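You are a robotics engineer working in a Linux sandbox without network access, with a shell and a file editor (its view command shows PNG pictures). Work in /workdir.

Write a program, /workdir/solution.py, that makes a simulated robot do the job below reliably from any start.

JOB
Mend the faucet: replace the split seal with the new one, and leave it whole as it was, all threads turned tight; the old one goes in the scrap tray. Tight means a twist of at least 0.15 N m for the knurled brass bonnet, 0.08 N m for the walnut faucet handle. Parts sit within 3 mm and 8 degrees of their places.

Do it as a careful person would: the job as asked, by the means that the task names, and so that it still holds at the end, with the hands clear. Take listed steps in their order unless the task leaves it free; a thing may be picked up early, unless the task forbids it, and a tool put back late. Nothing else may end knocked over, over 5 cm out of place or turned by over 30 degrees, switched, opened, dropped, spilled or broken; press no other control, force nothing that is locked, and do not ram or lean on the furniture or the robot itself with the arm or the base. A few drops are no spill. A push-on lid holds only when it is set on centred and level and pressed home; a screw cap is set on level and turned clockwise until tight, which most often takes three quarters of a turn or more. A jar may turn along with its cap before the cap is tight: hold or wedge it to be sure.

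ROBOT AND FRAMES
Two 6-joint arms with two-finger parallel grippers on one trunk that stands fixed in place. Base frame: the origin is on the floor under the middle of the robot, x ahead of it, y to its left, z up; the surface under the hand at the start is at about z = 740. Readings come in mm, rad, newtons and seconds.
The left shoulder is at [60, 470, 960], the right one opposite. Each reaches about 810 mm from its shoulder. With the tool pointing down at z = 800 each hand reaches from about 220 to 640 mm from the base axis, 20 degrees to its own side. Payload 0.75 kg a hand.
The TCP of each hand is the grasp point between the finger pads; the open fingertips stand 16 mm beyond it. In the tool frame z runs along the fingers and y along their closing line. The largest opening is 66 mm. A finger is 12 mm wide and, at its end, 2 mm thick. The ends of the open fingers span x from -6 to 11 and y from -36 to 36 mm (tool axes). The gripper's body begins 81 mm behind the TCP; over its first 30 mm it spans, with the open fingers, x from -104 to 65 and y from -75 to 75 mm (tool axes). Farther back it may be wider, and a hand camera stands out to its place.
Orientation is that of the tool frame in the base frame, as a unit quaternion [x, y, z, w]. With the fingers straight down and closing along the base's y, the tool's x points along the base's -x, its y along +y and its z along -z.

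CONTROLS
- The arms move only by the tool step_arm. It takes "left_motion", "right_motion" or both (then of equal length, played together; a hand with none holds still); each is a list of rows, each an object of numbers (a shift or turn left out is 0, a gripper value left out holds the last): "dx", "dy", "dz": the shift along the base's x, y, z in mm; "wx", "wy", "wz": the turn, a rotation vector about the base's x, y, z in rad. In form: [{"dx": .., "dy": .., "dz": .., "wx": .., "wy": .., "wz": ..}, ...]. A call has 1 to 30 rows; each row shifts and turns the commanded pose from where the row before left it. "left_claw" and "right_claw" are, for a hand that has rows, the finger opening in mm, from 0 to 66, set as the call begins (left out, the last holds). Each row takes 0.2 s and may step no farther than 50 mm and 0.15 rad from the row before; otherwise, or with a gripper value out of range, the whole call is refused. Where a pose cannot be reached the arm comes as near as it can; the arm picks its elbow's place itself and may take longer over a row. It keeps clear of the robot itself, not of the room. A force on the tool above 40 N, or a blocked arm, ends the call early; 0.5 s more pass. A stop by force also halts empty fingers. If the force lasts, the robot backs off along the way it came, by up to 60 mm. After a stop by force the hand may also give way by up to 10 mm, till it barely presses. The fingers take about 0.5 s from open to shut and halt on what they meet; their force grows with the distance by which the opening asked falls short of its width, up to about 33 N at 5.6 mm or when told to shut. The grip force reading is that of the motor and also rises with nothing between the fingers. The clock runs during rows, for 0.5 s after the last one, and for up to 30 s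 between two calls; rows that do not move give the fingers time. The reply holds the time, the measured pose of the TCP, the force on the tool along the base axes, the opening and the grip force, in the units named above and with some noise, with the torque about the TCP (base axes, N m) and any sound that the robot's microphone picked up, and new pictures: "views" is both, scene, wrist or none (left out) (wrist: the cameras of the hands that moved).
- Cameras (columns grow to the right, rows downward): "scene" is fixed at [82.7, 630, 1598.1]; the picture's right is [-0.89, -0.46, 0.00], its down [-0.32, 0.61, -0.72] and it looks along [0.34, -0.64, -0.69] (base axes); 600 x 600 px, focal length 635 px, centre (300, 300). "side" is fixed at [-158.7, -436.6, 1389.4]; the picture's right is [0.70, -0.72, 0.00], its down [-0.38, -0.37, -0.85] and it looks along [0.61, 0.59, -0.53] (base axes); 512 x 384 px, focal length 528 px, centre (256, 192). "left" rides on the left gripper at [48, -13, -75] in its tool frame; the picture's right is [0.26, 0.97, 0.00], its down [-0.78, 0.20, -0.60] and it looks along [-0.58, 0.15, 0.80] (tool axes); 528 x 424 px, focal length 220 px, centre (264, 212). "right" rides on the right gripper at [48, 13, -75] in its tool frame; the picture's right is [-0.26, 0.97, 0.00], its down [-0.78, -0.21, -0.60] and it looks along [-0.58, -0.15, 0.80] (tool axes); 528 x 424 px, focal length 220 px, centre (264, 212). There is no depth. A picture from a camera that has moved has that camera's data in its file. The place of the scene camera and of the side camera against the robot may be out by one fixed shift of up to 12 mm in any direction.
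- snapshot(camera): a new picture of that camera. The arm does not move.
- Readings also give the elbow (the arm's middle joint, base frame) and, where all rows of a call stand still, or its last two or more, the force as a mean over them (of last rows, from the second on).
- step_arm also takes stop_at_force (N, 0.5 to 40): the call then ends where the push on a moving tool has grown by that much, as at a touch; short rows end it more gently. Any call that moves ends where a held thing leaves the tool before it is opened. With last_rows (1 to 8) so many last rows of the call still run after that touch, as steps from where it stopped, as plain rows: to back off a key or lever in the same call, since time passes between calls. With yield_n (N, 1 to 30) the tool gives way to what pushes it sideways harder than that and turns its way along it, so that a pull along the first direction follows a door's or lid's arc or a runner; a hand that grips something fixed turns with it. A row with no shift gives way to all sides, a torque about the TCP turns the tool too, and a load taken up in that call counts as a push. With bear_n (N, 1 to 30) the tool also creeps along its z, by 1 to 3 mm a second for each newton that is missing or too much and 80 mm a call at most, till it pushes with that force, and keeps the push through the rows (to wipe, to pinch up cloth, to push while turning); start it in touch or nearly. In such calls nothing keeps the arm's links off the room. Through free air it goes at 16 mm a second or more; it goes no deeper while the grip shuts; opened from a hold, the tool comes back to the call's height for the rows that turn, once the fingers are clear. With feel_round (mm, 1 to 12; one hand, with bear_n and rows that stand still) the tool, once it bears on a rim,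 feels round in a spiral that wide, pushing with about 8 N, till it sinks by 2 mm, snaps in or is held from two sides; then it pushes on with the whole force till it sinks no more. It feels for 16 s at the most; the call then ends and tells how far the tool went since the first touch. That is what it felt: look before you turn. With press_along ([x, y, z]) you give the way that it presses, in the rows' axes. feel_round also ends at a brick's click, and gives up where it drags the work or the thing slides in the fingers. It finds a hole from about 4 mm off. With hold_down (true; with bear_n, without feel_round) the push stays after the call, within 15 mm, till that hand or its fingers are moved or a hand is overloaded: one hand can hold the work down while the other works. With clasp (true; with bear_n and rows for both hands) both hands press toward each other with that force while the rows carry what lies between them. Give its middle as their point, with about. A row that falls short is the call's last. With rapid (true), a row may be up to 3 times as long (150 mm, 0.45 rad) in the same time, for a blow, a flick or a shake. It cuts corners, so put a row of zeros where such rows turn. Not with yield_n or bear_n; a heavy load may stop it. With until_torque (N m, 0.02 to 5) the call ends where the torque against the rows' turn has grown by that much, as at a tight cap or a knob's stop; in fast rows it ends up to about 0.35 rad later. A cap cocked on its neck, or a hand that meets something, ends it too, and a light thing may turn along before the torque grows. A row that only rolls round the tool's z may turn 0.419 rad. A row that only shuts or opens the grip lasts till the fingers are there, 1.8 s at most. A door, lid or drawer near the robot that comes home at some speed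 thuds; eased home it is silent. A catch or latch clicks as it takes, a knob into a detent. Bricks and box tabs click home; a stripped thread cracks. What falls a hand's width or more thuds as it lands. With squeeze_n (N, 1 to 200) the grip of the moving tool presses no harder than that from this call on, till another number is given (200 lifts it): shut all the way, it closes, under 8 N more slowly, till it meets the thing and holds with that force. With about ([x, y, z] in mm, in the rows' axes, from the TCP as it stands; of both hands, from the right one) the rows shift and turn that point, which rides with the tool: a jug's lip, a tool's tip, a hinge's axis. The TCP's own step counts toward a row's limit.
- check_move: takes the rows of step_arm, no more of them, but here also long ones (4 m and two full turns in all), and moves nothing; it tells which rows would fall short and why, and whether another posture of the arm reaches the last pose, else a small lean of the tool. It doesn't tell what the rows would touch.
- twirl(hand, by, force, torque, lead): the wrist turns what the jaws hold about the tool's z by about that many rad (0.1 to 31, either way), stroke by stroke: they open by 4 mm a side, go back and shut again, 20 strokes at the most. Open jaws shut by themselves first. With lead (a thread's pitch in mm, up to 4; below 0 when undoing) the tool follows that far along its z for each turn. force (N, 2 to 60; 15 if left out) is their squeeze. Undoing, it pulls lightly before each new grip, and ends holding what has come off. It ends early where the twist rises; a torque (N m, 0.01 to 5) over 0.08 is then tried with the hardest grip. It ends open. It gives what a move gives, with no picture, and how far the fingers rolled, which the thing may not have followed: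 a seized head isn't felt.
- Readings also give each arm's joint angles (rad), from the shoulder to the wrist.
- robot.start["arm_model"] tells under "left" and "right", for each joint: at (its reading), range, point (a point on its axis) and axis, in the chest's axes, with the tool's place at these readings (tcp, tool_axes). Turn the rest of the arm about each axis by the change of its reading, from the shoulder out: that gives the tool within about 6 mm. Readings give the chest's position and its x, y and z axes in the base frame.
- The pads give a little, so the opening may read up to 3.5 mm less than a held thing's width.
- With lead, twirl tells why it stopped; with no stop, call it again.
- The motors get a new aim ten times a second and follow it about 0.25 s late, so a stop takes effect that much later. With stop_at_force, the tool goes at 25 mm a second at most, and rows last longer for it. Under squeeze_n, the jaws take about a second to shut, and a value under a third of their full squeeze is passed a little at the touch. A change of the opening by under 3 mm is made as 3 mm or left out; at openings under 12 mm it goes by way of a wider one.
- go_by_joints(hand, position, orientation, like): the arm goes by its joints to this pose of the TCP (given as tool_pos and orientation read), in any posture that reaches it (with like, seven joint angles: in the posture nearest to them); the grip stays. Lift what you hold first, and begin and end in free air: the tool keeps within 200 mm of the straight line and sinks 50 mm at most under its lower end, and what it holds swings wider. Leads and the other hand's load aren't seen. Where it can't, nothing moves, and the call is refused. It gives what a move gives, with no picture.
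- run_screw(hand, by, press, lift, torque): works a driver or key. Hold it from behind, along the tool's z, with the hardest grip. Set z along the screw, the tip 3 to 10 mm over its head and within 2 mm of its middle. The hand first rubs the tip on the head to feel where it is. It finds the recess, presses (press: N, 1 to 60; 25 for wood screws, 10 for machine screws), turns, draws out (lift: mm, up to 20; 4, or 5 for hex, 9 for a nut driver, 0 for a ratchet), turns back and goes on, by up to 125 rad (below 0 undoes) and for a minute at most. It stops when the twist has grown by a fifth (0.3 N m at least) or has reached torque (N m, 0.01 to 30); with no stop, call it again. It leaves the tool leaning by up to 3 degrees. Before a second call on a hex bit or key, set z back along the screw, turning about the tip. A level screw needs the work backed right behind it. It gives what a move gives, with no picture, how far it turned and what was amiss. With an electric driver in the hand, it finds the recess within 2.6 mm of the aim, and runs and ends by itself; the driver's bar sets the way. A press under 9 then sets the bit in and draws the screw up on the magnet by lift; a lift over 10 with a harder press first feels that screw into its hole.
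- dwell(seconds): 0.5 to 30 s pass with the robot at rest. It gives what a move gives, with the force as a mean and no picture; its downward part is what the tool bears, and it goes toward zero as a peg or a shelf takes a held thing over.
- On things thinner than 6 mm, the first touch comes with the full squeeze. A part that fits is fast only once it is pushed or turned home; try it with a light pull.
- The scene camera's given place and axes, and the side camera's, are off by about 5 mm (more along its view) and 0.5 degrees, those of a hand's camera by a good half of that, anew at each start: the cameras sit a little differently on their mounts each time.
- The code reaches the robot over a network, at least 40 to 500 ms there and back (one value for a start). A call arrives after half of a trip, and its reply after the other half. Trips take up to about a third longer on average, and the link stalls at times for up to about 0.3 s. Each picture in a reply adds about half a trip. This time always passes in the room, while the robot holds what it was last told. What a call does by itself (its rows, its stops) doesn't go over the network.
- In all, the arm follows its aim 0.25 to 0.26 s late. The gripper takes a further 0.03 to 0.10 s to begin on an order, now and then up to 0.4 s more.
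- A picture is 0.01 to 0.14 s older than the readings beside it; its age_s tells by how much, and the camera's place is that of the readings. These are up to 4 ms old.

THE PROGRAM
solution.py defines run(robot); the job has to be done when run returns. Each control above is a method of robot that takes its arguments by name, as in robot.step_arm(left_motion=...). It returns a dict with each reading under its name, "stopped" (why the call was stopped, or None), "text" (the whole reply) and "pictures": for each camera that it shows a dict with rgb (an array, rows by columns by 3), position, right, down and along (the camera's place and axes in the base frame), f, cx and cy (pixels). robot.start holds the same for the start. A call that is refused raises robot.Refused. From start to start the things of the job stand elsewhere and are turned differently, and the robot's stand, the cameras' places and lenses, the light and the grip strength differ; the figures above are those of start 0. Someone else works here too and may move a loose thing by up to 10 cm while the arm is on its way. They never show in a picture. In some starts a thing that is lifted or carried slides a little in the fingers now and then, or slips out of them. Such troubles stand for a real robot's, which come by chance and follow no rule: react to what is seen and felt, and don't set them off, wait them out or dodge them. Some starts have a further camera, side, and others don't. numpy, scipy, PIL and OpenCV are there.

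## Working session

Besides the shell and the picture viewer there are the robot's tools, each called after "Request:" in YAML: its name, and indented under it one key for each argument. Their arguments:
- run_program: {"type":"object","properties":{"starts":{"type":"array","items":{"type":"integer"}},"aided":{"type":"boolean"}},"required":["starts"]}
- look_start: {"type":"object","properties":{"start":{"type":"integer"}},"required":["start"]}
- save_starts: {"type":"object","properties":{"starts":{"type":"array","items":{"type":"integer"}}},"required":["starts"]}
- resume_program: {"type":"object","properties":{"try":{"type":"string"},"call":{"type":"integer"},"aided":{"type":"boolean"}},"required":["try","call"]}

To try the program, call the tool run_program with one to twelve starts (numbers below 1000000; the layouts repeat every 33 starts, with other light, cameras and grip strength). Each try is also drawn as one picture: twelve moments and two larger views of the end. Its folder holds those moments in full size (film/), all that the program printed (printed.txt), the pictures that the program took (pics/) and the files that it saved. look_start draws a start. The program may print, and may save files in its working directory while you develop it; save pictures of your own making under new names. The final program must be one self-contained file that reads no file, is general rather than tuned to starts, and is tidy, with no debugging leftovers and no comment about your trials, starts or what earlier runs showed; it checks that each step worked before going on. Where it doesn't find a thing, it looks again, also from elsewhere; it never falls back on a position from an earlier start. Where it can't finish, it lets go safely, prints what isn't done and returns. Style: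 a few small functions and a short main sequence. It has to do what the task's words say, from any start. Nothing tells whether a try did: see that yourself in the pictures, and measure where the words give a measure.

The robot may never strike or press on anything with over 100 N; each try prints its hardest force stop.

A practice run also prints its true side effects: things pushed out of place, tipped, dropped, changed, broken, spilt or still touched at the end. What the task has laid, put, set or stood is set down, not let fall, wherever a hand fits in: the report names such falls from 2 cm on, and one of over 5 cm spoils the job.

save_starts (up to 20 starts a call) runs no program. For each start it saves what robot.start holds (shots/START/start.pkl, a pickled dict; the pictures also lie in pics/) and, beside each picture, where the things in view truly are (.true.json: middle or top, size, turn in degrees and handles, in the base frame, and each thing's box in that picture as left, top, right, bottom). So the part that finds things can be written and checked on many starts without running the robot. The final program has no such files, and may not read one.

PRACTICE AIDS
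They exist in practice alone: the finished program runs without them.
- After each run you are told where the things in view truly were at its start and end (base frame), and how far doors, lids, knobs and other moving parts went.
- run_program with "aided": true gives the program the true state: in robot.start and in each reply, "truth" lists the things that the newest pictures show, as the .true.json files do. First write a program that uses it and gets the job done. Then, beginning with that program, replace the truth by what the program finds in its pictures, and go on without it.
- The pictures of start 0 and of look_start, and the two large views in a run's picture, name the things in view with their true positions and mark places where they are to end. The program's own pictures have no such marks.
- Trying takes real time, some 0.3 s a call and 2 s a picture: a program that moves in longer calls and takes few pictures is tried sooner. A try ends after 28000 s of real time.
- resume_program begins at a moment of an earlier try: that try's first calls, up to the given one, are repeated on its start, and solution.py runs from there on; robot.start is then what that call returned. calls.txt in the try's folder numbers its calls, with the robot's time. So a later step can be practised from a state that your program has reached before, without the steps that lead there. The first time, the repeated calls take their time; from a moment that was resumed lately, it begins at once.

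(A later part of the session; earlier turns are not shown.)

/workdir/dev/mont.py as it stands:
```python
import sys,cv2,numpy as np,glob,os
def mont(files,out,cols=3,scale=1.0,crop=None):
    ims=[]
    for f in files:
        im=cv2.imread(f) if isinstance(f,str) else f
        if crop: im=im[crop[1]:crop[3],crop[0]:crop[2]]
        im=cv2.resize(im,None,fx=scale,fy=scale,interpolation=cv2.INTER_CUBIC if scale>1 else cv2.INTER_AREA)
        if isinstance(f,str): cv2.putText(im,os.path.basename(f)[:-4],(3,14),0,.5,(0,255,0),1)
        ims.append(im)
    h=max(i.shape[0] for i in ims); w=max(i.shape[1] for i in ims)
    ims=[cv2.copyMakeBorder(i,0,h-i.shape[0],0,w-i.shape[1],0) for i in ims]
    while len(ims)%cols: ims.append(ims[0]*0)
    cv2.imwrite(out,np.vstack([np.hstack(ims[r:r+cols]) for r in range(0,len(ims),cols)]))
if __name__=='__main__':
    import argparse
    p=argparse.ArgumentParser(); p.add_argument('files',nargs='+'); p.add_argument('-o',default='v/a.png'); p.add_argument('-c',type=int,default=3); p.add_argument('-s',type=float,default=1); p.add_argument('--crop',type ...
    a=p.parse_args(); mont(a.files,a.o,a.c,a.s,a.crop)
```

```bash
cd /workdir; cat src/40_faucet* src/50_table*
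```

```text
# ---------------------------------------------------------------- finding the faucet, calibrating the arms

# Rods (from, to, radius) that cover the faucet: body, spout, bonnet, handle and the upright.
FAUCET_RODS = [((45, 0, 78), (-28, 0, 78), 17), ((-25, 0, 75), (-48, 0, 30), 9), ((0, 0, 80), (0, 0, 122), 18),
               ((0, 0, 120), (0, 0, 200), 17), ((54, -12, 0), (54, -12, 90), 14), ((54, 12, 0), (54, 12, 90), 14)]


def on_plate(points, margin=0):
    """Which points lie over the faucet's foot plate or its two tabs."""
    x, y = points[..., 0], abs(points[..., 1])
    return (abs(x - 5) < 55 + margin) & (y < 45 + margin) | (abs(x) < 12 + margin) & (y < 67 + margin)


def behind_faucet(eye, points):
    rays = unit(points - eye)
    balls = np.concatenate([np.linspace([*a, radius], [*b, radius], 8) for a, b, radius in FAUCET_RODS])
    ways = balls[:, :3] - eye
    return ((ways ** 2).sum(1) - (rays @ ways.T) ** 2 < balls[:, 3] ** 2).any(-1)


def finger_edges(width):
    """The outline of both fingers near their tips, in the tool's frame."""
    edges = []
    for s in (-1, 1):
        y = s * (width / 2 + 0.07)
        edges += [line([7.0, y, TIP], [0.2, y, TIP], [0, -s / 2, 1], 8),
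                  line([-2.02, y + s * 0.18, 14], [-9.54, y + s * 2.21, -8], [-1, -s, 0], 16),
                  line([9.08, y + s * 3.13, 13], [13.38, y + s * 12.14, -8], [1, 0, 1], 16)]
    return np.concatenate(edges)


def plate_edges(eye):
    """The edges of the faucet's dark foot plate, its label and its bolts that show from this place."""
    edges = []

    def side(a, b, outward, count, top):
        z = 2.2 if np.dot(eye[:2] - a, outward) > 0 else top
        edges.append(line([*a, z], [*b, z], [*outward, 0], count))
    side((-50, -45), (-50, 45), (-1, 0), 30, 6.9)
    for s in (-1, 1):
        side((60, s * 24), (60, s * 45), (1, 0), 7, 6.9)
        side((-50, s * 45), (-16, s * 45), (0, s), 13, 6.9)
        side((16, s * 45), (60, s * 45), (0, s), 13, 6.9)
        side((-12, s * 67.1), (12, s * 67.1), (0, s), 8, 3.5)
        side((s * 12.2, 49), (s * 12.2, 67), (s, 0), 6, 3.5)
        side((s * 12.2, -49), (s * 12.2, -67), (s, 0), 6, 3.5)
        edges += [line([-47.5, s * 35.4, 8.8], [-30.6, s * 35.4, 8.8], [0, -s, 0], 6),
                  line([-39.05 + s * 8.43, -35.4, 8.8], [-39.05 + s * 8.43, 35.4, 8.8], [-s, 0, 0], 24),
                  rim([0, s * 56.95, 6.5], 4.4, 10, -1)]
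    edges = np.concatenate(edges)
    return edges[~behind_faucet(eye, edges[:, 0])]


def match_plate(view, low, high, angles):
    """Search a part of the table for the foot plate. Gives the score and the plate's frame."""
    places = grid(np.arange(low[0] - 80, high[0] + 81, 2), np.arange(low[1] - 80, high[1] + 81, 2), [6])[:, :, 0]
    image = sample(view.rgb, view.project(places), 130.0)
    around = grid(np.arange(-80, 81, 2), np.arange(-80, 81, 2), [0])[:, :, 0]
    best = (0.0, np.eye(4))
    for angle in angles:
        turned = around @ turn([0, 0, angle])
        x, y = turned[..., 0], turned[..., 1]
        pattern = np.where(on_plate(turned)[..., None], (75, 85, 90), (230, 180, 115)).astype(np.float32)
        pattern[(abs(x + 39) < 8) & (abs(y) < 35) | (np.hypot(x, abs(y) - 57) < 4.5)] = 255
        mask = on_plate(turned, 10) & (x < 45) & ((abs(y) > 16) | (x < -52))
        score = cv2.matchTemplate(image, pattern, cv2.TM_CCOEFF_NORMED, mask=mask.astype(np.float32))
        score[~(np.abs(score) <= 1)] = 0
        i, j = np.unravel_index(score.argmax(), score.shape)
        if score[i, j] > best[0]:
            best = (score[i, j], frame(turn([0, 0, angle]), places[i + 40, j + 40] * [1, 1, 0]))
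    return best


def fit_plate(view, pose, reaches=(5, 3, 2, 2)):
    """Fit the camera's pose to the plate's edges and note them in the view. Gives the pose, or None."""
    red = np.float32(view.rgb[..., 0])
    for reach in reaches:
        marks = mark(view, red, plate_edges(pose[:3, 3]), reach, 35, pose)
        if len(marks[0]) < 80:
            return None
        step = robust_fit(lambda x: misfit(view, marks, shifted(x) @ pose), [10] * 3 + [0.1] * 3, scale=0.12 * reach)
        pose = shifted(step) @ pose
    agreed = np.abs(misfit(view, marks, pose)) < 0.5
    note('plate', agreed.sum(), len(agreed)) #D
    if agreed.sum() < 80 or agreed.mean() < 0.75:
        return None
    view.marks = tuple(m[agreed] for m in marks)
    return pose


def fit_fingers(arm, views):
    """The fingers stay put in the pictures, so the brightest of these shows their outline."""
    view = arm.finger_view = copy.copy(views[0])
    red = np.max([v.rgb[..., 0] for v in views], 0)
    errors = arm.errors.copy()

    def mount(shift):
        errors[11:14] = shift
        return arm.camera_mount(errors)
    shift = np.zeros(3)
    for reach in (16, 10, 6, 4, 2, 2):
        view.marks = mark(view, red, finger_edges(view.width), reach, 35, mount(shift))
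        shift = robust_fit(lambda x: misfit(view, view.marks, mount(x)), ERROR_SPREAD[11:14], shift, 0.15 * reach)
    agreed = np.abs(misfit(view, view.marks, mount(shift))) < 1
    note('fingers', shift, agreed.sum()) #D
    if agreed.sum() < 50:
        raise Trouble("the fingers do not show in the %s camera" % arm.hand)


def fit_errors(arm, scale=0.3):
    """Find the reading errors that explain all pictures of the plate and of the fingers."""
    def residuals(e):
        mount = arm.camera_mount(e)
        misfits = [misfit(v, v.marks, arm.tool(v.q, e) @ mount) for v in arm.plate_views]
        if arm.finger_view:
            misfits += [misfit(arm.finger_view, arm.finger_view.marks, mount)] * 2
        return np.concatenate(misfits) + e[17]
    for s in (10.0, scale):
        arm.errors = robust_fit(residuals, ERROR_SPREAD, arm.errors, s)
    note('errors', len(arm.plate_views), 'med', np.median(np.abs(residuals(arm.errors))), arm.errors[:3], arm.errors[3:11] * 57.3, arm.errors[11:14], arm.errors[14:17] * 57.3) #D


def learn_from(arm, view):
    """Add a picture to the arm's calibration, if it shows the plate."""
    pose = fit_plate(view, view.pose) if len(arm.plate_views) > 3 else None
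    if pose is None:
        plate = match_plate(view, (-40, -40), (40, 40), np.radians([-8, -4, 0, 4, 8]))[1]
        pose = fit_plate(view, inverse(plate) @ view.pose)
    if pose is not None:
        arm.plate_views.append(view)
        fit_errors(arm)
        view.pose = arm.tool(view.q) @ arm.camera_mount()
    return pose is not None


def find_faucet(left, right):
    """Look round with the left hand till the plate shows, and put both arms into the faucet's frame."""
    lookouts = [(280, 170, 304, 0.3, 0), (300, 60, 304, 0.8, 0.1), (300, 280, 304, 0.3, 0), (250, 120, 314, -0.4, 0)]
    for angles in (range(-12, 13, 4), range(0, 360, 6)):
        for pose in lookouts:
            left.move(pose)
            view = left.look()
            score, plate = match_plate(view, (230, -150), (620, 380), np.radians(angles))
            note('match', score, plate[:2, 3]) #D
            if score > 0.45 and fit_plate(view, inverse(plate) @ view.pose) is not None:
                for arm in (left, right):
                    arm.base = inverse(plate) @ arm.base
                left.plate_views.append(view)
                fit_errors(left)
                return view
    raise Trouble("the faucet is nowhere to be seen")


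def calibrate(arm):
    """Look at the plate from several poses. Gives the pictures."""
    out = unit(np.r_[-arm.shoulder()[:2], 0])
    across = np.array([-out[1], out[0], 0])
    least = max(0, norm(arm.shoulder()[:2]) - 600)
    views = []
    for back, aside, height, yaw, tilt in [(90, 0, 254, -0.9, 0), (70, -50, 254, 0.9, 0), (100, 60, 254, 1.8, 0),
                                           (90, 50, 244, 0, 0.3), (150, 50, 154, -0.3, 0), (150, -50, 154, 0.3, 0),
                                           (120, 0, 244, 0, -0.15)]:
        pose = np.r_[across * aside * arm.side - out * (back + least), yaw * arm.side, tilt] + [0, 0, height, 0, 0]
        if arm.reaches(pose):
            arm.move(pose)
            views.append(arm.look())
            learn_from(arm, views[-1])
    if len(arm.plate_views) < 3:
        raise Trouble("the %s camera sees too little of the faucet" % arm.hand)
    fit_fingers(arm, views)
    fit_errors(arm)
    for view in views:
        view.pose = arm.tool(view.q) @ arm.camera_mount()
    return views



# ---------------------------------------------------------------- the table

CELL = 4.0
CELLS = grid(np.arange(-330, 261, CELL), np.arange(-520, 441, CELL), [0])[:, :, 0]
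PLATE, PLATE_TOP, BOARD_TOP = on_plate(CELLS, 7), 7.5, 12.0
TRAY_HALF, TRAY_FLOOR, TRAY_RIM = np.array([60, 45]), 4.0, 26.0
DECK_FRONT, DECK_TOP = 116.0, 95.0  # the robot's own stand, before its shoulders and over the table
SURE = 0.3  # the least score of a fit that is believed
# Boxes (low corner, high corner, widens with the opening) that cover a hand, in the tool's frame.
HAND_BOXES = [((-7, -4, -5), (12, 4, TIP), 1), ((-18, -18, -50), (27, 18, -5), 1), ((-18, -38, -81), (20, 38, -50), 1),
              ((-28, -75, -112), (24, 75, -81), 0), ((-42, -40, -230), (42, 40, -112), 0),
              ((-105, -25, -135), (-28, 25, -88), 0), ((20, -28, -92), (62, 28, -62), 0)]


def hand_points(width):
    points = []
    for low, high, widens in HAND_BOXES:
        spread = np.array([0, widens * width / 2, 0])
        sides = [np.linspace(a, b, int((b - a) / 13) + 2) for a, b in zip(low - spread, high + spread)]
        points.append(grid(*sides).reshape(-1, 3))
    return np.concatenate(points)


def rod_points(a, b, radius):
    way = unit(np.subtract(b, a))
    first = unit(np.cross(way, [0.1, 1, 0.1]))
    ring = circle(10) @ np.array([first, np.cross(way, first), way]) * radius
    return (np.linspace(a, b, int(norm(np.subtract(b, a)) / 7) + 2)[:, None] + ring).reshape(-1, 3)


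def near(place, radius):
    return norm(CELLS[..., :2] - place[:2], axis=-1) < radius


def from_above(view, image, height):
    """The picture laid onto the cells of the table, at a height over them."""
    return sample(image, view.project(CELLS + [0, 0, height]), 0)


def mean_round(cells, outer, inner=-1):
    distance = norm(grid(*[np.arange(-9, 10) * CELL] * 2), axis=-1)
    ring = ((distance <= outer) & (distance > inner)).astype(np.float32)
    return cv2.filter2D(cells, -1, ring / ring.sum())


def traces(view, part, height):
    """How much each cell looks as if the part rested on it and were that high."""
    like, around = likeness(view, part.colour), (part.radius + 17, part.radius + 8)
    low, high = [from_above(view, like, share * height) for share in (0.4, 0.9)]
    wood = mean_round(from_above(view, is_wood(tones(view)), 0.4 * height), *around)
    inside = np.minimum(mean_round(low, part.radius - 1), mean_round(high, part.radius - 1))
    shown = ~behind_faucet(view.pose[:3, 3], CELLS + [0, 0, 0.9 * height])
    return inside * (1 - mean_round(high, *around)) * (0.3 + 0.7 * wood) * shown


def find_tray(views):
    """The frame of the tray's floor, or None."""
    blue, wood = np.sum([[from_above(v, image, 18) for image in (likeness(v, BLUE), is_wood(tones(v)))] for v in views], 0)
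    blue = (blue - 0.5 * wood) / np.maximum(blue + wood, 1)
    around, best = grid(*[np.arange(-20, 21) * CELL] * 2, [0])[:, :, 0], (0.6, None)
    for angle in np.radians(range(0, 180, 6)):
        beyond = (np.abs(around @ turn([0, 0, angle]))[..., :2] - TRAY_HALF).max(-1)
        shape = (beyond < 0) - 0.5 * ((beyond > 2) & (beyond < 12))
        score = cv2.filter2D(blue, -1, (shape / (beyond < 0).sum()).astype(np.float32))
        if score.max() > best[0]:
            best = (score.max(), frame(turn([0, 0, angle]), CELLS.reshape(-1, 3)[score.argmax()] + [0, 0, TRAY_FLOOR]))
    note('tray', best[0], best[1] is not None and best[1][:2, 3], 'truly', true_at('scrap tray')) #D
    return best[1]


class Table:
    """What is known of the table: bare wood, the tray, the loose parts' frames, and the heights of those on the stem."""

    def __init__(self, views, shoulder):
        self.deck = CELLS[..., 0] < shoulder[0] + DECK_FRONT
        self.votes, self.places, self.lost, self.tray = np.zeros(PLATE.shape), {}, {}, find_tray(views)
        self.stem = {part: part.seat for part in (OLD_SEAL, RING, BONNET, HANDLE)}
        self.add(views)
        pale = ndimage.binary_closing(self.votes < 0, np.ones((7, 7))) & ~self.tray_cells(16)
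        self.leaflet = ndimage.binary_opening(pale & (CELLS[..., 0] > 66) & (CELLS[..., 1] > -240), np.ones((10, 10)))

    def add(self, views):
        """Each picture votes for the cells that show wood, and against those that show something pale."""
        for view in views:
            wood = is_wood(tones(view))
            self.votes += from_above(view, np.where(wood, 1, -1.0 * (tones(view)[..., 0] > -0.2)), 0)
        return views

    def bare(self):
        return ndimage.binary_opening(self.votes > 0.5, np.ones((3, 3))) & ~PLATE & ~self.leaflet & ~self.deck

    def tray_cells(self, margin):
        if self.tray is None:
            return np.zeros(PLATE.shape, bool)
        return (np.abs(carry(inverse(self.tray), CELLS)[..., :2]) < TRAY_HALF + margin).all(-1)

    def floors(self, place):
        """The heights at which a part may rest at this place. What is not bare table may be the peg board."""
        if self.tray_cells(-8)[near(place, 4)].any():
            return [TRAY_FLOOR]
        if on_plate(place):
            return [PLATE_TOP]
        return [0] if (self.bare() | PLATE)[near(place, 30)].mean() > 0.8 else [0, BOARD_TOP]

    def lose(self, part, place):
        """The part is not, or no longer, at this place, but it is likely to be near it."""
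        self.places.pop(part, None)
        self.stem.pop(part, None)
        self.lost.setdefault(part, []).append(place * [1, 1, 0])

    def find(self, views, part, any_way=False):
        """Look for a loose part in these pictures, standing or any way up, and note its frame. Gives that, or None.

        The farther from where it was last, and the oftener it was sought in vain at a spot, the better it has to show.
        """
        heights = [part.height] + [2 * part.radius] * any_way
        maps = np.array([np.max([traces(view, part, height) for height in heights], 0) for view in views])
        likely = ndimage.binary_dilation(self.bare(), iterations=6) & ~PLATE | self.tray_cells(0)
        total = maps.sum(0) * np.maximum(likely, 0.5 * any_way) * ~self.leaflet
        known, lost, best = self.places.get(part), self.lost.get(part, []), (SURE, None)
        last = ([] if known is None else [part.middle(known)]) + lost
        guesses = last[:known is not None]
        for _ in range(3):
            for guess in guesses:
                total[near(guess, 20 + 0.3 * part.height * any_way)] = 0
            if total.max() > 0.08:
                guesses.append(CELLS.reshape(-1, 3)[total.argmax()])
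        for guess in guesses:
            expected = known is not None and guess is guesses[0]
            rests = [T for z in self.floors(guess) for T in part.rests(np.r_[guess[:2], z])[:None if any_way else 1]]
            shown = views if any_way else [views[maps[:, near(guess, 8)].sum(1).argmax()]]
            score, T = fit_resting(shown, part, [known] if expected and not any_way else rests)
            note('find', part.name, 'guess', guess[:2], 'score', score, part.middle(T), 'axis', T[:3, 2], 'truly', true_at(part)) #D
            if not expected:
                score *= 0.7 + 0.3 * max([0] + [1 - norm((guess - place)[:2]) / 300 for place in last[:1]])
                score *= 0.8 ** sum(norm((part.middle(T) - place)[:2]) < 15 for place in lost[1:])
            if score > best[0]:
                best, self.places[part] = (score, T), T
            if score > 1.5 * SURE:
                break
        return best[1]

    def obstacles(self, but=None):
        """Points on all that a hand must not meet. What is not wood is taken as low, but the leaflet slopes up."""
        covered, heights, floor = ~self.bare() & ~PLATE & ~self.tray_cells(16), np.full(PLATE.shape, 30.0), 0
        for part, T in self.places.items():
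            covered &= ~near(part.middle(T), 22)
            if part is but:
                heights[near(part.middle(T), 55)], floor = BOARD_TOP, T[2, 3] - part.depth(np.arccos(T[2, 2].clip(-1, 1)))
        covered = ndimage.binary_opening(covered, np.ones((2, 2)))
        heights[self.leaflet] = np.minimum(np.cumsum(self.leaflet, 0) * CELL * 2.8, 270)[self.leaflet]
        heights[self.deck] = DECK_TOP
        points = [np.c_[CELLS[covered][:, :2], heights[covered]], CELLS[PLATE] + [0, 0, 6]]
        points += [CELLS[self.tray_cells(2) & ~self.tray_cells(-6)] + [0, 0, z] for z in (TRAY_RIM / 2, TRAY_RIM)]
        points += [rod_points(*rod) for rod in FAUCET_RODS[:2] + FAUCET_RODS[4:] + [((0, 0, 80), (0, 0, STEM_TOP), 11)]]
        parts = [(part, frame(np.eye(3), [0, 0, z])) for part, z in self.stem.items()] + list(self.places.items())
        points += [rod_points(T[:3, 3], carry(T, [0, 0, part.height]), part.radius) for part, T in parts if part is not but]
        points = np.concatenate(points)
        return cKDTree(points[points[:, 2] > floor + 1])


# ---------------------------------------------------------------- choosing poses

YAWS = np.linspace(-2.8, 2.8, 17)
ANY_TILT = (0, 0.12, -0.12, 0.25, -0.25, 0.38, -0.38, 0.5, 0.6, 0.7)


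def ways_to_take(arm, part, T, tilts):
    """The choices (effort, pose, tool's point) for taking a part at T. A lying one is taken across its axis."""
    lean = np.arccos(T[2, 2].clip(-1, 1))
    turns = [(yaw, lean) for yaw in YAWS]
    if np.sin(lean) > 0.5:
        axis = turn([0, 0, -arm.bearing(T[:3, 3])]) @ T[:3, 2]
        turns = [(np.arctan2(way * axis[1], way * axis[0]), -way * lean) for way in (1, -1)]
    return [(25 * abs(tilt - lean) + 2 * abs(yaw), np.r_[T[:3, 3], yaw, tilt], part.point(tilt, lean))
            for tilt in tilts for yaw, lean in turns]


def ways_to_leave(arm, place, leans):
    """The choices for setting the held part down at a place, leaning by one of these angles."""
    return [(60 * abs(lean) + 2 * abs(yaw), np.r_[place + [0, 0, arm.held.depth(lean)], yaw, arm.upright + lean], arm.point)
            for lean in leans for yaw in YAWS if abs(arm.upright + lean) < 1.6]


def plan(arm, choices, obstacles, width=50):
    """The easiest of the choices that the hand can come down to, clear of all things. Gives (pose, point) or None."""
    best, hand = (np.inf, None), hand_points(width)
    for effort, pose, point in sorted(choices, key=lambda choice: choice[0]):
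        if effort >= best[0]:
            break
        points = carry(arm.frame_of(pose, point), hand)
        gaps = obstacles.query(np.r_[points, points + [0, 0, 50]], distance_upper_bound=25)[0]
        gap = min(gaps.min(), points[hand[:, 2] < -55, 2].min(), 25)
        cost, beyond = effort + 1.5 * (25 - gap), np.r_[8 * unit(pose[:2] - arm.shoulder()[:2]), 0, 0, 0]
        if gap > 6 and cost < best[0] and all(arm.reaches(pose + beyond + rise * UP, point) for rise in (0, 50)):
            best = (cost, (pose.copy(), point))
    return best[1]


def free_spot(table, arm, leans, next_arm, tilts):
    """A bare spot near the faucet where one arm can leave its part and the next can take it at one of the tilts."""
    gap = ndimage.distance_transform_edt(table.bare() & ~table.tray_cells(4)) * CELL
    cost = 0.25 * norm(CELLS, axis=-1) + 1.5 * np.maximum(60 - gap, 0) + np.maximum(CELLS[..., 0], 0)
    cost[(gap < 24) | near(np.zeros(2), 105)] = np.inf
    for part, T in table.places.items():
        away = norm((CELLS - part.middle(T))[..., :2], axis=-1) - 0.3 * part.height * (T[2, 2] < 0.5)
        cost += np.maximum(95 - away, 0) + np.where(away < 42, np.inf, 0)
    for user in (arm, next_arm):
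        reach = norm(CELLS[..., :2] - user.shoulder()[:2], axis=-1)
        cost += np.maximum(reach - (500 if arm is next_arm else 570), 0) + np.maximum(340 - reach, 0)
    part, obstacles = arm.held, table.obstacles()
    for _ in range(16):
        spot = CELLS.reshape(-1, 3)[cost.argmin()]
        users = (arm, ways_to_leave(arm, spot, leans)), (next_arm, ways_to_take(next_arm, part, frame(np.eye(3), spot), tilts))
        if np.isfinite(cost.min()) and all(plan(user, choices, obstacles, part.opening) for user, choices in users):
            return spot
        cost[near(spot, 22)] = np.inf
    return None
```

```bash
cd /workdir; cat src/60_handling*
```

```text
# ---------------------------------------------------------------- getting about

class Job:
    """Both arms, the one of them that is at work, and the table."""

    def __init__(self, robot):
        self.left, self.right, self.table = Arm(robot, "left"), Arm(robot, "right"), None
        self.arm = self.left

    def other(self, arm):
        return self.right if arm is self.left else self.left

    def nearest(self, T):
        return sorted((self.left, self.right), key=lambda arm: norm(arm.shoulder() - T[:3, 3]))


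def within_reach(arm, pose):
    """The pose, drawn toward the middle of the arm's reach as far as it has to be."""
    pose = np.array(pose, float)
    for _ in range(40):
        way = pose[:2] - arm.shoulder()[:2]
        outward = np.r_[6 * unit(way) * np.sign(norm(way) - 380), 0, 0, 0]
        if arm.reaches(pose + outward):
            break
        pose = (pose - outward) * [1, 1, 1, 0.99, 0.99]
    return pose


def travel(job, pose):
    """Go to a pose, by way of a height that clears the faucet unless it is close by."""
    arm = job.arm
    corners = [arm.pose(arm.goal), pose]
    if norm((pose - corners[0])[:2]) > 25 or abs(pose - corners[0])[3] > 0.5:
        height = max([STEM_TOP] + [z + part.height for part, z in job.table.stem.items()]) + 20 + max(TIP - arm.point[2], 0)
        corners[1:1] = [p + max(height - p[2], 0) * UP for p in corners]
    way = [between for a, b in zip(corners, corners[1:])
           for between in np.linspace(a, b, int(max(norm((b - a)[:3]) / 45, abs(b - a)[3] / 0.26)) + 2)[1:]]
    arm.move(*[within_reach(arm, between) for between in way[:-1]], pose)


def rest(job):
    arm = job.arm
    arm.point = FINGERTIPS
    travel(job, np.r_[arm.shoulder()[:2] + [200, -70 * arm.side], 300, 0, 0])


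def use(job, arm):
    """Hand the work to an arm. The other one gets out of its way."""
    if job.arm is not arm:
        rest(job)
        job.arm = arm
    if arm.finger_view is None:
        tag('survey') #D
        job.table.add(calibrate(arm))


def seek(job, name, find):
    """Look from one place after another till find(pictures) gives something."""
    tag('seek ' + name) #D
    for arm in [job.arm] if job.arm.held else [job.arm, job.other(job.arm)]:
        for reach, bearing, yaw in ((380, 1.1, 0), (260, 1.3, 0), (330, 0.5, 0), (500, 1.1, 1.6), (500, 0.6, -1.6), (300, -0.2, 0)):
            use(job, arm)
            arm.point = arm.point if arm.held else FINGERTIPS
            place = arm.shoulder() + turn([0, 0, -bearing * arm.side]) @ [reach, 0, 20]
            travel(job, within_reach(arm, [*place, yaw * arm.side, 0]))
            found = find(job.table.add([arm.look()]))
            if found is not None:
                return found
    raise Trouble("the %s is nowhere to be seen" % name)


def examine(job, part):
    """Look closely from two sides at what seems to be a lost part. Gives its frame, or None."""
    table, T, views = job.table, job.table.places[part], []
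    arm, place = job.nearest(T)[0], part.middle(T) * [1, 1, 0]
    use(job, arm)
    tag('examine ' + part.name) #D
    arm.claw(60)
    arm.point = FINGERTIPS
    for side in (-1, 1):
        choices = [(0.3 * z + 9 * abs(yaw - side) + 25 * abs(tilt), np.r_[place + [0, 0, z], yaw, tilt], FINGERTIPS)
                   for z in (part.height + 45, 125, 165) for yaw in YAWS for tilt in (0, 0.3)]
        choice = plan(arm, choices, table.obstacles(), 60)
        travel(job, choice[0] if choice else within_reach(arm, np.r_[place, side, 0] + 240 * UP))
        views.append(arm.look())
    if table.find(views, part, any_way=True) is None:
        table.lose(part, place)
    return table.places.get(part)


# ---------------------------------------------------------------- taking and leaving

def grip(arm, part, T):
    """Shut the fingers on a part at the frame T."""
    arm.claw(0, part.force)
    arm.work_with(T)
    note('grip', part.name, 'point', arm.point, 'upright', arm.upright, 'truly', true_at(part)) #D
    if not part.fills(arm.width):
        raise Trouble("the fingers missed the " + part.name)


def check_hold(arm):
    """See how far the part has slid in the fingers, and work with that from now on. Gives the picture.

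    Only the washers, which the very fingertips hold, are likely to tip in them as well.
    """
    part, view = arm.held, arm.look()
    squash = min(1.0, (arm.width + 1) / (2 * part.radius))
    guess = arm.tool(view.q) @ frame(DOWN @ turn([0, arm.upright, 0]) * [1, squash, 1], arm.point)
    score, T = fit_part([view], part, guess, part.spread(0.8, 2.5) * [1, 0.5, 1, 1, 1, 1])
    _D = np.linalg.inv(guess) @ T; note('hold', part.name, score, _D[:3, 3], 'at', T[:3, 3], 'truly', true_at(part)) #D
    if not part.torque:
        other, tipped = fit_part([view], part, guess, (2, 0.4, 3, 0.02, 0.2, 0))
        if other > 1.12 * score:
            score, T = other, tipped
            note('SHIFTED', score, T[:3, 2], T[:3, 3]) #D
    if not part.fills(arm.width) or score < 0.5 * SURE:
        raise Trouble("the %s does not show in the fingers" % part.name)
    arm.work_with(arm.tool(arm.q) @ inverse(arm.tool(view.q)) @ T)
    return view


def let_go(arm, opening, lift=48):
    """Open the fingers and lift them off the part."""
    arm.ease()
    arm.claw(opening)
    arm.held = None
    arm.move(within_reach(arm, arm.pose(arm.goal) + lift * UP))


def sight(job, part, allowed):
    """See the part's frame. It may be no farther than allowed from where it was thought to be."""
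    was = part.middle(job.table.places[part])
    T = job.table.find(job.table.add([job.arm.look()]), part)
    if T is None or norm(part.middle(T) - was) > 15:
        job.table.lose(part, was)
    if T is None or norm(part.middle(T) - was) > allowed:
        raise Trouble("the %s is not where it was" % part.name)
    return T


def pick_up(job, part, arm, tilts):
    """Take a part from the table: with this arm at one of the tilts if that can be done, else in any way."""
    table = job.table
    if part not in table.places:
        seek(job, part.name, lambda views: None if table.find(views, part, any_way=True) is None else examine(job, part))
    T = table.places[part]
    for arm, tilts in [(arm, tilts if T[2, 2] > 0.9 else ANY_TILT)] + [(a, ANY_TILT) for a in job.nearest(T)]:
        if arm.finger_view is None:
            use(job, arm)
        choice = plan(arm, ways_to_take(arm, part, T, tilts), table.obstacles(but=part), part.opening)
        if choice:
            break
    else:
        table.lose(part, part.middle(T))
        raise Trouble("no hand gets at the " + part.name)
    use(job, arm)
    tag('pick ' + part.name) #D
    arm.claw(part.opening)
    pose, arm.point = choice
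    travel(job, pose + 50 * UP)
    pose[:3] = sight(job, part, 15)[:3, 3]
    arm.approach(pose, 0.9, 0.9)
    T = sight(job, part, 3.5)
    table.lose(part, part.middle(T))
    grip(arm, part, T)
    arm.held, table.lost[part], table.votes[near(part.middle(T), 24) & (T[2, 3] < 1)] = part, [], 2
    arm.move(arm.pose(arm.goal) + 30 * UP)
    check_hold(arm)


def lower(job, place, leans, still_free):
    """Set the held part down at a place by touch, after still_free(picture) has had a last look at that."""
    arm, part = job.arm, job.arm.held
    choice = plan(arm, ways_to_leave(arm, place, leans), job.table.obstacles(), part.opening)
    if not choice:
        raise Trouble("the %s hand cannot set the %s down there" % (arm.hand, part.name))
    pose = choice[0]
    for over in (np.r_[place + [0, 0, 110], pose[3], pose[4].clip(0, 0.3)], pose + 30 * UP):
        travel(job, within_reach(arm, over))
        if not still_free(check_hold(arm)):
            raise Trouble("the place for the %s has changed" % part.name)
    pose[2] = place[2] + part.depth(pose[4] - arm.upright)
    arm.approach(pose + 7 * UP, 2.5, 2.5)
    for depth in range(2, 24, 3):
        if arm.move(pose - depth * UP)[2] < -1.5:
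            break
    note('set', part.name, arm.pose(), 'upright', arm.upright, 'truly', true_at(part)) #D
    let_go(arm, part.opening)
    job.table.places[part] = frame(np.eye(3), place)
    return job.table.find([arm.look()], part)


def set_down(job, next_arm, tilts):
    """Stand the held part on the table, or failing that lay it down, where the next arm can take it at these tilts."""
    arm, table, part = job.arm, job.table, job.arm.held
    tag('set ' + part.name) #D
    leaning = np.arange(-5, 6) / 5 * part.lean
    for leans in ([0], leaning, np.r_[leaning - np.pi / 2, leaning + np.pi / 2]):
        spot = free_spot(table, arm, leans, next_arm, tilts)
        if spot is not None:
            break
    else:
        raise Trouble("there is no room on the table for the " + part.name)

    def still_free(view):
        covered = from_above(view, ~is_wood(tones(view)), 0)[near(spot, 18)].mean()
        note('covered', covered) #D
        if covered > 0.25 and arm.pose()[2] > 80:
            table.votes[near(spot, 26)] = -9
            return False
        return True
    lower(job, spot, leans, still_free)
    if len(leans) > 1 or abs(arm.upright) > 0.8:
        table.lose(part, spot)


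def fetch(job, part, arm, tilts):
    """Get a part into this hand at one of the tilts, by way of the table if it has to change hands or grip."""
    for _ in range(5):
        if part in job.table.stem:
            take_off(job, part)
        elif job.arm.held is not part:
            pick_up(job, part, arm, tilts)
        if job.arm is arm and min(tilts) - 0.04 < arm.upright < max(tilts) + 0.04:
            return
        set_down(job, arm, tilts)
    raise Trouble("the %s does not come into the %s hand" % (part.name, arm.hand))


# ---------------------------------------------------------------- on the stem

def stance(arm, part):
    """The least tilt at which the hand can work a part on the stem, and how far it can then turn it each way."""
    for tilt, span in [(0, 1.6), (0.15, 1.0), (0.25, 0.9), (0.35, 0.8), (0.45, 0.8)]:
        yaws = (-span, span) if part.torque else (0,)
        if all(arm.reaches((0, 0, STEM_TOP + 18, yaw, tilt), part.point(tilt), 0.78) for yaw in yaws):
            return tilt, span
    raise Trouble("the faucet is out of reach")


def see_on_stem(job, part):
    """Make sure that the part is on the stem, and correct its height if that is far off."""
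    arm, stem, view = job.left, job.table.stem, job.left.look()
    learn_from(arm, view)
    fits = [fit_part([view], part, frame(np.eye(3), [0, 0, z]), part.spread(0.6, 2.5, 0.02 if z == part.seat else 0.12))
            for z in np.arange(part.seat, part.entry - 1, 7.0)]
    score, T = max(fits, key=lambda fit: fit[0])
    note('on stem', part.name, np.array([f[0] * 100 for f in fits]), T[:3, 3], 'thought', stem[part], 'truly', true_at(part)) #D
    if score < SURE:
        job.table.lose(part, np.zeros(3))
        raise Trouble("the %s is not on the stem" % part.name)
    if abs(T[2, 3] - stem[part]) > 6:
        stem[part] = max(T[2, 3], part.seat)


def reach_for(job, part):
    """Bring the open left hand over a part on the stem."""
    arm = job.left
    use(job, arm)
    tilt = stance(arm, part)[0]
    note('stance', *stance(arm, part)) #D
    arm.claw(part.opening)
    arm.point = part.point(tilt)
    travel(job, np.array([0, 0, min(job.table.stem[part] + 45, STEM_TOP + 18), 0, tilt]))
    see_on_stem(job, part)


def grip_on_stem(job, part, yaw):
    """Bring the open fingers round a part on the stem, and shut them."""
    arm = job.left
    pose = np.array([0, 0, job.table.stem[part], yaw, stance(arm, part)[0]])
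    arm.point = part.point(pose[4])
    arm.approach(pose, *((2, 1.5) if part.torque else (1.2, 0.7)))
    if not part.torque: arm.look() #D
    grip(arm, part, frame(np.eye(3), pose[:3]))


def slide(arm, end, most, wiggles=0):
    """Take the gripped part along the stem to a height, with at most that force. Tells whether it got there."""
    pose = arm.pose(arm.goal) * [0, 0, 1, 1, 0] + [0, 0, 0, 0, arm.upright]
    way = np.sign(end - arm.pose()[2])
    while way * (end - arm.pose()[2]) > 0:
        pose[2] += 5 * way
        lag = way * arm.move(pose)[2]
        pose[:2] = np.clip(pose[:2] - 0.4 * arm.pose()[:2], -4, 4)
        while (-way * arm.push > most or lag > 17) and way * (end - arm.pose()[2]) > 0:
            if not wiggles:
                return False
            note('WIGGLE') #D
            wiggles, most = wiggles - 1, most + 2.5
            lag = way * arm.move(*[pose + np.r_[1.3 * c[:2], 0, -0.033 * i, 0] for i, c in enumerate(circle(6))], pose - [0, 0, 0, 0.2, 0])[2]
            pose[3] -= 0.2
    return True


def stroke(job, part, yaw, pull, torque):
    """Turn the gripped part to a yaw, pulling or pushing by so many mm, till the twist grows by the torque."""
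    arm, stem = job.left, job.table.stem
    start = np.r_[0, 0, stem[part] + pull, arm.pose()[3], arm.upright]
    end = start + (yaw - start[3]) * np.array([0, 0, PITCH / (2 * np.pi), 1, 0])
    arm.move(start)
    arm.move(end, until_torque=torque)
    stem[part] = np.clip(stem[part] + (arm.pose()[3] - start[3]) * PITCH / (2 * np.pi), part.seat, part.seat + THREAD)
    note('stroke', part.name, start[3], arm.pose()[3], 'height', stem[part], 'truly', true_at(part)) #D


def unscrew(job, part):
    """Turn a part back, stroke by stroke, till it comes up with the hand."""
    arm, stem, span = job.left, job.table.stem, stance(job.left, part)[1]
    for _ in range(int(18 / span)):
        grip_on_stem(job, part, -span)
        last = stem[part] + span * PITCH / np.pi > part.seat + THREAD - 0.6
        stroke(job, part, span, 8 * last, 0.2 if stem[part] > part.seat + 0.1 else 0.6)
        if (last or arm.stopped) and slide(arm, stem[part] + 9, 17):
            return
        let_go(arm, part.opening, 9)
    raise Trouble("the %s does not come loose" % part.name)


def tighten(job, part):
    """Screw the gripped part down, stroke by stroke, till the wrist feels more than the twist that it needs."""
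    arm, span = job.left, stance(job.left, part)[1]
    tag('screw ' + part.name) #D
    for _ in range(int(20 / span)):
        stroke(job, part, -span, -2.5, part.torque)
        for _ in range(7 if arm.stopped else 0):
            if arm.pose(arm.goal)[3] < -span - 0.2:
                break
            arm.move((0, 0, job.table.stem[part], arm.pose(arm.goal)[3] - 0.07, arm.upright))
            if arm.twist > part.torque + 0.16:
                if job.table.stem[part] < part.seat + 1.5:
                    arm.move(arm.pose(arm.goal) - [0, 0, 0, 0.1, 0])
                    return
                note('TIGHT TOO SOON') #D
                break
        let_go(arm, part.opening, 9)
        grip_on_stem(job, part, span)
    raise Trouble("the %s does not get tight" % part.name)


def take_off(job, part):
    """Take the topmost part off the stem."""
    arm = job.left
    tag('take ' + part.name) #D
    reach_for(job, part)
    if part.torque:
        unscrew(job, part)
    else:
        grip_on_stem(job, part, 0)
    if not slide(arm, STEM_TOP + 8, 14, 4) or not part.fills(arm.width):
        raise Trouble("the %s sticks on the stem" % part.name)
    arm.held = part
    del job.table.stem[part]
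    check_hold(arm)


def put_on(job, part):
    """Bring the held part over the stem and slide it down. Tells whether it went; if not, it is lifted off again."""
    arm, end = job.left, part.seat + THREAD * bool(part.torque)
    tag('put ' + part.name) #D
    travel(job, np.array([0, 0, STEM_TOP + 14, 0, arm.upright]))
    learn_from(arm, check_hold(arm))
    for _ in range(3):
        point = arm.point
        arm.approach(np.array([0, 0, part.entry + 4, 0, arm.upright]), 0.6, 1.5)
        check_hold(arm)
        if norm((arm.point - point) * [1, 1, 0.3]) < 0.6:
            break
    if not slide(arm, end + 2.5, 9, 4):
        arm.look() #D
        arm.ease()
        slide(arm, STEM_TOP + 8, 14, 4)
        return False
    arm.held, job.table.stem[part] = None, end
    return True
```

```bash
cd /workdir; cat src/70_main*; cat dev/debug.py; cat dev/mock.py
```

```text
# ---------------------------------------------------------------- the steps of the job

def survey(job):
    """Find the faucet, the tray and the new seal."""
    tag('survey') #D
    job.right.jump([250, -400, 304, 0, 0])
    job.left.jump([280, 170, 324, 0.3, 0])
    first = find_faucet(job.left, job.right)
    views = calibrate(job.left) + [first]
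    job.table = Table(views, job.left.shoulder())
    job.table.find(views, NEW_SEAL)


def mounting_tilts(job, part):
    tilt = stance(job.left, part)[0]
    return [tilt] if part.torque else [tilt, tilt + 0.1, tilt + 0.2]


def park(job, part):
    """Take a part off the faucet and stand it on the table."""
    if part in job.table.stem:
        take_off(job, part)
    if job.arm.held is part:
        set_down(job, job.left, mounting_tilts(job, part))


def discard(job, part):
    """Take a part off the faucet and lay it in the tray."""
    table = job.table
    if table.tray is None:
        table.tray = seek(job, "tray", find_tray)
    place = table.tray[:3, 3]
    reached = plan(job.left, ways_to_take(job.left, part, table.tray, ANY_TILT[:8]), table.obstacles(but=part), part.opening)
    fetch(job, part, job.left if reached else job.right, ANY_TILT)
    tag('discard') #D

    def still_there(view):
        blue, wood = [from_above(view, image, TRAY_FLOOR)[near(place, 30)].mean() for image in (likeness(view, BLUE), is_wood(tones(view)))]
        note('blue', blue, wood, 'truly', true_at('scrap tray')) #D
        seen = find_tray([view]) if job.arm.pose()[2] > 80 else table.tray
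        table.tray = seen if blue > 0.3 and wood < 0.03 or seen is not table.tray else None
        return table.tray is not None and norm(table.tray[:3, 3] - place) < 18
    seen = lower(job, place, np.subtract(ANY_TILT, job.arm.upright), still_there)
    if seen is None or not table.tray_cells(-4)[near(seen[:3, 3], 5)].all():
        raise Trouble("the %s does not show in the tray" % part.name)


def mount(job, part):
    """Put a part on the faucet, turn it tight if it has a thread, and see that it sits at its place."""
    arm, stem = job.left, job.table.stem
    if part in stem:
        reach_for(job, part)
        grip_on_stem(job, part, 0)
    else:
        fetch(job, part, arm, mounting_tilts(job, part))
        if not put_on(job, part):
            set_down(job, arm, mounting_tilts(job, part))
            job.table.lose(part, arm.pose()[:3])
            raise Trouble("the %s does not go down the stem" % part.name)
    if part.torque:
        slide(arm, stem[part], 7)
        tighten(job, part)
    elif slide(arm, part.seat + 2.5, 9, 4):
        slide(arm, part.seat - 3, 9)
        stem[part] = part.seat
    let_go(arm, part.opening)
    tag('on ' + part.name) #D
    see_on_stem(job, part)
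    if stem[part] > part.seat + 1.5:
        raise Trouble("the %s does not sit at its place" % part.name)


def regroup(job):
    """After a step went wrong: note a part that has slipped out, and free the fingers if they hold none."""
    arm = job.arm
    if arm.held and not arm.held.fills(arm.width):
        if norm(arm.pose()[:2]) < 6:
            job.table.stem[arm.held] = arm.held.seat + THREAD * bool(arm.held.torque)
        else:
            job.table.lose(arm.held, arm.pose()[:3])
        arm.held = None
    if not arm.held:
        let_go(arm, max(arm.width + 12, 38) if arm.width < 36 else arm.width, 30)


def persist(job, step, part, tries=8):
    for _ in range(tries):
        try:
            return step(job, part)
        except Trouble as trouble:
            print("Trying again:", trouble)
            note('TROUBLE', trouble, 'truly', true_at(part)) #D
            regroup(job)
    raise Trouble("giving up on the " + part.name)


def withdraw(job):
    """Set down what a hand still holds, and take the hands clear."""
    for step in (regroup, lambda _: job.arm.held and set_down(job, job.arm, ANY_TILT), rest):
        try:
            step(job)
        except Trouble as trouble:
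            print("While withdrawing:", trouble)


STEPS = [(park, HANDLE), (park, BONNET), (park, RING), (discard, OLD_SEAL),
         (mount, NEW_SEAL), (mount, RING), (mount, BONNET), (mount, HANDLE)]


def run(robot):
    job, steps = Job(robot), list(STEPS)
    try:
        survey(job)
        while steps:
            persist(job, *steps[0])
            steps.pop(0)
        print("The faucet is mended.")
    except Trouble as trouble:
        note('GAVE UP', _tb.format_exc()) #D
        print("Stopped: %s. Not done: %s." % (trouble, ", ".join(step.__name__ + " the " + part.name for step, part in steps)))
    if job.table:
        withdraw(job)


import pickle as _pk, time as _tm, traceback as _tb
np.set_printoptions(precision=1, suppress=True, linewidth=250)
_NOTES, _VIEWS, TRUTH, _STATE = [], [], {}, {'calls': 0, 'tag': '', 'F0': None, 'time': 0}
_NAMES = {HANDLE: 'walnut faucet handle', BONNET: 'knurled brass bonnet', RING: 'white friction ring', OLD_SEAL: 'split seal', NEW_SEAL: 'new seal'}
def true_at(part):
    t = TRUTH.get(_NAMES.get(part, part))
    if t is None or _STATE['F0'] is None: return None
    return str(np.r_[t['centre'][:2], t['foot_top_z'][0]] - _STATE['F0']) + ('' if not t['tilt'] else ' tilt %s' % t['tilt']) + ('' if t['call'] >= _STATE['calls'] - 1 else ' (old)')
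def note(*a):
    _NOTES.append('%d ' % _STATE['calls'] + ' '.join(('%.2f' % x if isinstance(x, (float, np.floating)) else str(x)) for x in a))
def tag(t):
    _STATE['tag'] = t; note('##', t, 't=%.0f' % _STATE['time'])
def keep(arm, view):
    note('view', len(_VIEWS), _STATE['tag'])
    _VIEWS.append(dict(view=view, tag=_STATE['tag'], hand=arm.hand, tool=arm.tool(view.q), truth=dict(TRUTH), call=_STATE['calls'], F0=_STATE['F0'], point=np.array(arm.point), upright=arm.upright, held=arm.held and arm.held.name, focal=view.focal))
class Proxy:
    def __init__(s, robot):
        s._r, s.start, s.Refused = robot, robot.start, robot.Refused; s._see(robot.start)
    def _see(s, r):
        _STATE['time'] = r.get('time_s', _STATE['time'])
        for t in r.get('truth') or []:
            old = TRUTH.get(t['name'])
            if old and 'centre' in t and t['name'] in ('scrap tray', 'peg board') and norm(np.subtract(old['centre'], t['centre'])) > 2: note('MOVED', t['name'], old['centre'], t['centre'])
            TRUTH[t['name']] = dict(t, call=_STATE['calls'])
        if _STATE['F0'] is None and _NAMES[HANDLE] in TRUTH: _STATE['F0'] = np.array([*TRUTH[_NAMES[HANDLE]]['centre'][:2], 740])
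        heard = [l for l in r.get('text', '').split('\n') if 'sound' in l or 'hear' in l]
        if heard: note('SOUND', heard)
    def __getattr__(s, name):
        def call(**kw):
            r = getattr(s._r, name)(**kw); _STATE['calls'] += 1; s._see(r); return r
        return call
_run = run
def run(robot):
    t0 = _tm.process_time()
    try: _run(Proxy(robot))
    except Exception: note(_tb.format_exc()); print(_tb.format_exc()[-600:])
    tag('end')
    open('notes.txt', 'w').write('\n'.join(_NOTES) + '\n')
    for v in _VIEWS:
        w = v.pop('view'); v.update(rgb=w.rgb.astype('u1'), pose=w.pose, q=w.q, width=w.width)
    _pk.dump(_VIEWS, open('views.pkl', 'wb'))
    print('cpu %.0f s, %d views' % (_tm.process_time() - t0, len(_VIEWS)))
"""Kinematic dry run of the logic: no physics, no vision."""
import core,time,traceback
from core import *
LOG=[]
core.tag=lambda t: LOG.append(t)
def note(*a):
    if a[0] in('TROUBLE',): LOG.append('!!'+str(a[1]))
    if len(sys.argv)==2 and a[0] in('move','TROUBLE'): print(a[:3], traceback.format_exc()[-700:] if a[0]=='TROUBLE' else '')
    if a[0]=='stance': LOG.append('%.2f'%a[1])
core.note=note
class R:
    class Refused(Exception): pass
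    def __init__(s,i): s.start=pickle.load(open(f'/workdir/shots/{i}/start.pkl','rb'))
def play(s,aims,**o):
    s.aim=aims[-1]; s.q=s.goal; s.stopped=None; W['rows']+=len(aims)+3; W['calls']+=1
    c=o.get(s.hand+'_claw')
    if c is not None: s.width=c or (30 if W['opening']>45 else 18); W['opening']=c
    s.twist=0; s.push=0
    if 'until_torque' in o: s.stopped='t'; W['t']=1
    elif W.get('t'): s.twist=1; W['t']=0
    p=s.pose()
    if W.get('job') and W['job'].table:
        for q in aims:
            pts=carry(s.tool(q),hand_points(38)); 
            if pts[:,2].min()<-14: LOG.append('LOW')
Arm.play=play
Arm.swing=lambda s,aim:play(s,[aim])
class V:
    def __init__(s,a): s.q=a.q
Arm.look=lambda s:V(s)
def find_faucet(l,r):
    for a in(l,r): a.base=frame(np.eye(3),-W['F0'])
core.find_faucet=find_faucet
core.learn_from=lambda a,v:a.plate_views.append(v)
def ff(a,v): a.finger_view=1
core.fit_fingers=ff; core.fit_errors=lambda a:None
V.pose=None
def rect(t,m=0): return (np.abs((CELLS-(np.array(t['centre'])-W['F0']))@turn([0,0,np.radians(t['yaw'])]))[...,:2]<np.array(t['size'][:2])/2+m).all(-1)
def tray(v): t=W['th']['scrap tray']; return frame(turn([0,0,np.radians(t['yaw'])]),[*(np.array(t['centre'])-W['F0'])[:2],4])
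core.find_tray=tray
def add(s,views):
    if not s.votes.any():
        th=W['th']; B=CELLS+W['F0']; s.votes[:]=1
        things=[t for t in th.values() if 'centre' in t]
        s.votes[(B[...,0]<min(230,th['new seal']['centre'][0]-30))|(B[...,1]<min(th['scrap tray']['centre'][1]-85,th['new seal']['centre'][1]-30,-180))]=0
        s.votes[rect(th['scrap tray'],4)]=0
        if 'peg board' in th: s.votes[rect(th['peg board'],4)]=-1
        s.votes[(CELLS[...,0]>max(110,th['new seal']['centre'][0]-W['F0'][0]+70))&(abs(CELLS[...,1]-40)<210)&~rect(th['scrap tray'],40)]=-1
    return views
Table.add=add
def find(s,views,part):
    if part not in s.places: s.places[part]=(np.array(W['th']['new seal']['centre'])-W['F0'])*[1,1,0]
    return s.places[part]
Table.find=find
core.check_hold=lambda a:a.look()
core.see_on_stem=lambda j,p:0
core.from_above=lambda v,im,h:np.ones(PLATE.shape)*im
core.is_wood=lambda t:float(not LOG[-1].startswith('discard')); core.tones=lambda v:0; core.likeness=lambda v,c:1
_J=Job.__init__
def init(s,r): _J(s,r); W['job']=s
Job.__init__=init
core.print=lambda *a:None
for i in map(int,sys.argv[1:]) if sys.argv[1:] else range(33):
    th=truth(i); th.setdefault('scrap tray',dict(centre=th['scrap']['top'],size=[120,90],yaw=th['scrap']['yaw'])); W=dict(th=th,F0=np.array([*th[NAMES[HANDLE]]['centre'][:2],740]),rows=0,calls=0,opening=0); LOG.clear(); t0=time.time()
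    try: run(R(i))
    except Exception: LOG.append(traceback.format_exc()[-300:])
    short=[l for l in LOG if l[:2] in('!!','0.','se','su','LO') and l not in('set handle','set bonnet','set friction ring') or '\n' in l]
    print(i,W['F0'][:2],W['calls'],'%.0fs'%(time.time()-t0),' | '.join(short[1:]))
```

```bash
cd /workdir; cat dev/core.py; cat dev/sub.py; cat dev/nt.sh; cat dev/e11.py
```

```text
import glob,pickle,sys,json
sys.path.insert(0,'/workdir/dev')
for _f in sorted(glob.glob('/workdir/src/*.py')): exec(compile(open(_f).read(),_f,'exec'))
from mont import mont
np.set_printoptions(precision=2,suppress=True,linewidth=200)
def truth(i):
    th={}
    for f in glob.glob(f'/workdir/shots/{i%33}/pics/*.true.json'):
        for t in json.load(open(f))['things']: th[t['name']]=t
    return th
def campose(p): return frame(squared_up([p['right'],p['down'],p['along']]),p['position'])
def toolpose(r,h): return frame(Rotation.from_quat(r[h+'_orientation']).as_matrix(),r[h+'_tool_pos'])
def show(view,pts=(),s=3,c=None,size=(520,400),gamma=1,pose=None,px=()):
    im=cv2.resize((255*(view.rgb[...,::-1]/255)**gamma).astype('u1'),None,fx=s,fy=s,interpolation=cv2.INTER_CUBIC)
    uv=view.project(np.array(pts).reshape(-1,3),pose)
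    for a in uv: cv2.circle(im,tuple(map(int,np.clip((a+.5)*s,-9999,9999))),1,(0,255,0),-1)
    for a in px: cv2.circle(im,tuple(map(int,(a+.5)*s)),1,(255,0,255),-1)
    c=uv.mean(0) if c is None else np.array(c)
    return cv2.getRectSubPix(im,size,tuple(map(float,c*s)))
def note(*a): pass
def tag(*a): pass
def true_at(*a): pass
def keep(*a): pass
def load(run):
    out=[]
    for i,d in enumerate(pickle.load(open(f'/workdir/runs/{run}/views.pkl','rb'))):
        v=View(dict(rgb=d['rgb'],f=220.4,cx=264.,cy=212.),d['q'],d['width']); v.__dict__.update({k:d[k] for k in d if k!='rgb'}); v.i=i; out.append(v)
    return out
def drawfit(v,part,T,txt='',s=3,size=(260,260)):
    p=outline(part,T,v)[0][0]; im=show(v,carry(T,p),s=s,size=size,gamma=.7)
    for k,l in enumerate(txt.split('\n')): cv2.putText(im,l,(3,13+14*k),0,.42,(255,0,0),1)
    return im
NAMES={HANDLE:'walnut faucet handle',BONNET:'knurled brass bonnet',RING:'white friction ring',OLD_SEAL:'split seal',NEW_SEAL:'new seal'}
_STATE={'time':0}
def sub(p,*pairs):
    s=open(p).read()
    for a,b in pairs:
        assert a in s,(p,a); s=s.replace(a,b)
    open(p,'w').write(s)
#!/bin/bash
# dev/nt.sh run 'from' 'to' [extra grep -v]
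sed -n "/## $2/,/## $3/p" runs/$1/notes.txt | grep -v "plate\|errors\|view ${4}" | sed 's/way \[[^]]*\] //; s/dq \[[^]]*\] //; s/  */ /g; s/\[ /[/g' | cut -c1-170

def run(robot):
    job = Job(robot)
    survey(job)
    rnd = np.random.default_rng(int(abs(robot.start['left_tool_pos'][0]) * 1000 + abs(robot.start['right_tool_pos'][1]) * 10))
    arm = job.left
    for part in (HANDLE, BONNET, RING, OLD_SEAL):
        try:
            take_off(job, part)
        except Trouble as t:
            note('TROUBLE', t); regroup(job); continue
        spot = free_spot(job.table, part, [(arm, [arm.upright])])
        share = rnd.uniform(0.2, 1.0)
        tag('drop ' + part.name)
        arm.move(np.r_[spot[:2] * share, 162, 0, arm.upright])
        arm.claw(part.opening); arm.held = None
        arm.point = FINGERTIPS
        tag('fallen ' + part.name)
        for reach, bearing, yaw in ((380, 1.1, 0), (330, 0.5, 0), (500, 1.1, 1.6)):
            place = arm.shoulder() + turn([0, 0, -bearing * arm.side]) @ [reach, 0, 20]
            travel(job, within_reach(arm, [*place, yaw * arm.side, 0]))
            arm.look()
        t = TRUTH[_NAMES[part]]
        note('DROPPED', part.name, 'from', spot[:2] * share, 'to', true_at(part))
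        c = np.array(t['centre']) - _STATE['F0']
        if -30 < c[2] < 60 and t['call'] > _STATE['calls'] - 8 and norm(c[:2]) < 400:
            tag('close ' + part.name)
            for yaw in (-0.9, 0.9):
                travel(job, within_reach(arm, [c[0] + rnd.normal() * 8, c[1] + rnd.normal() * 8, 110 if norm(c[:2]) > 130 else 160, yaw, 0]))
                arm.look()
            job.table.places[part] = c * [1, 1, 0]
            travel(job, within_reach(arm, arm.pose() * [1, 1, 0, 0, 0] + 200 * UP))
    rest(job)
```

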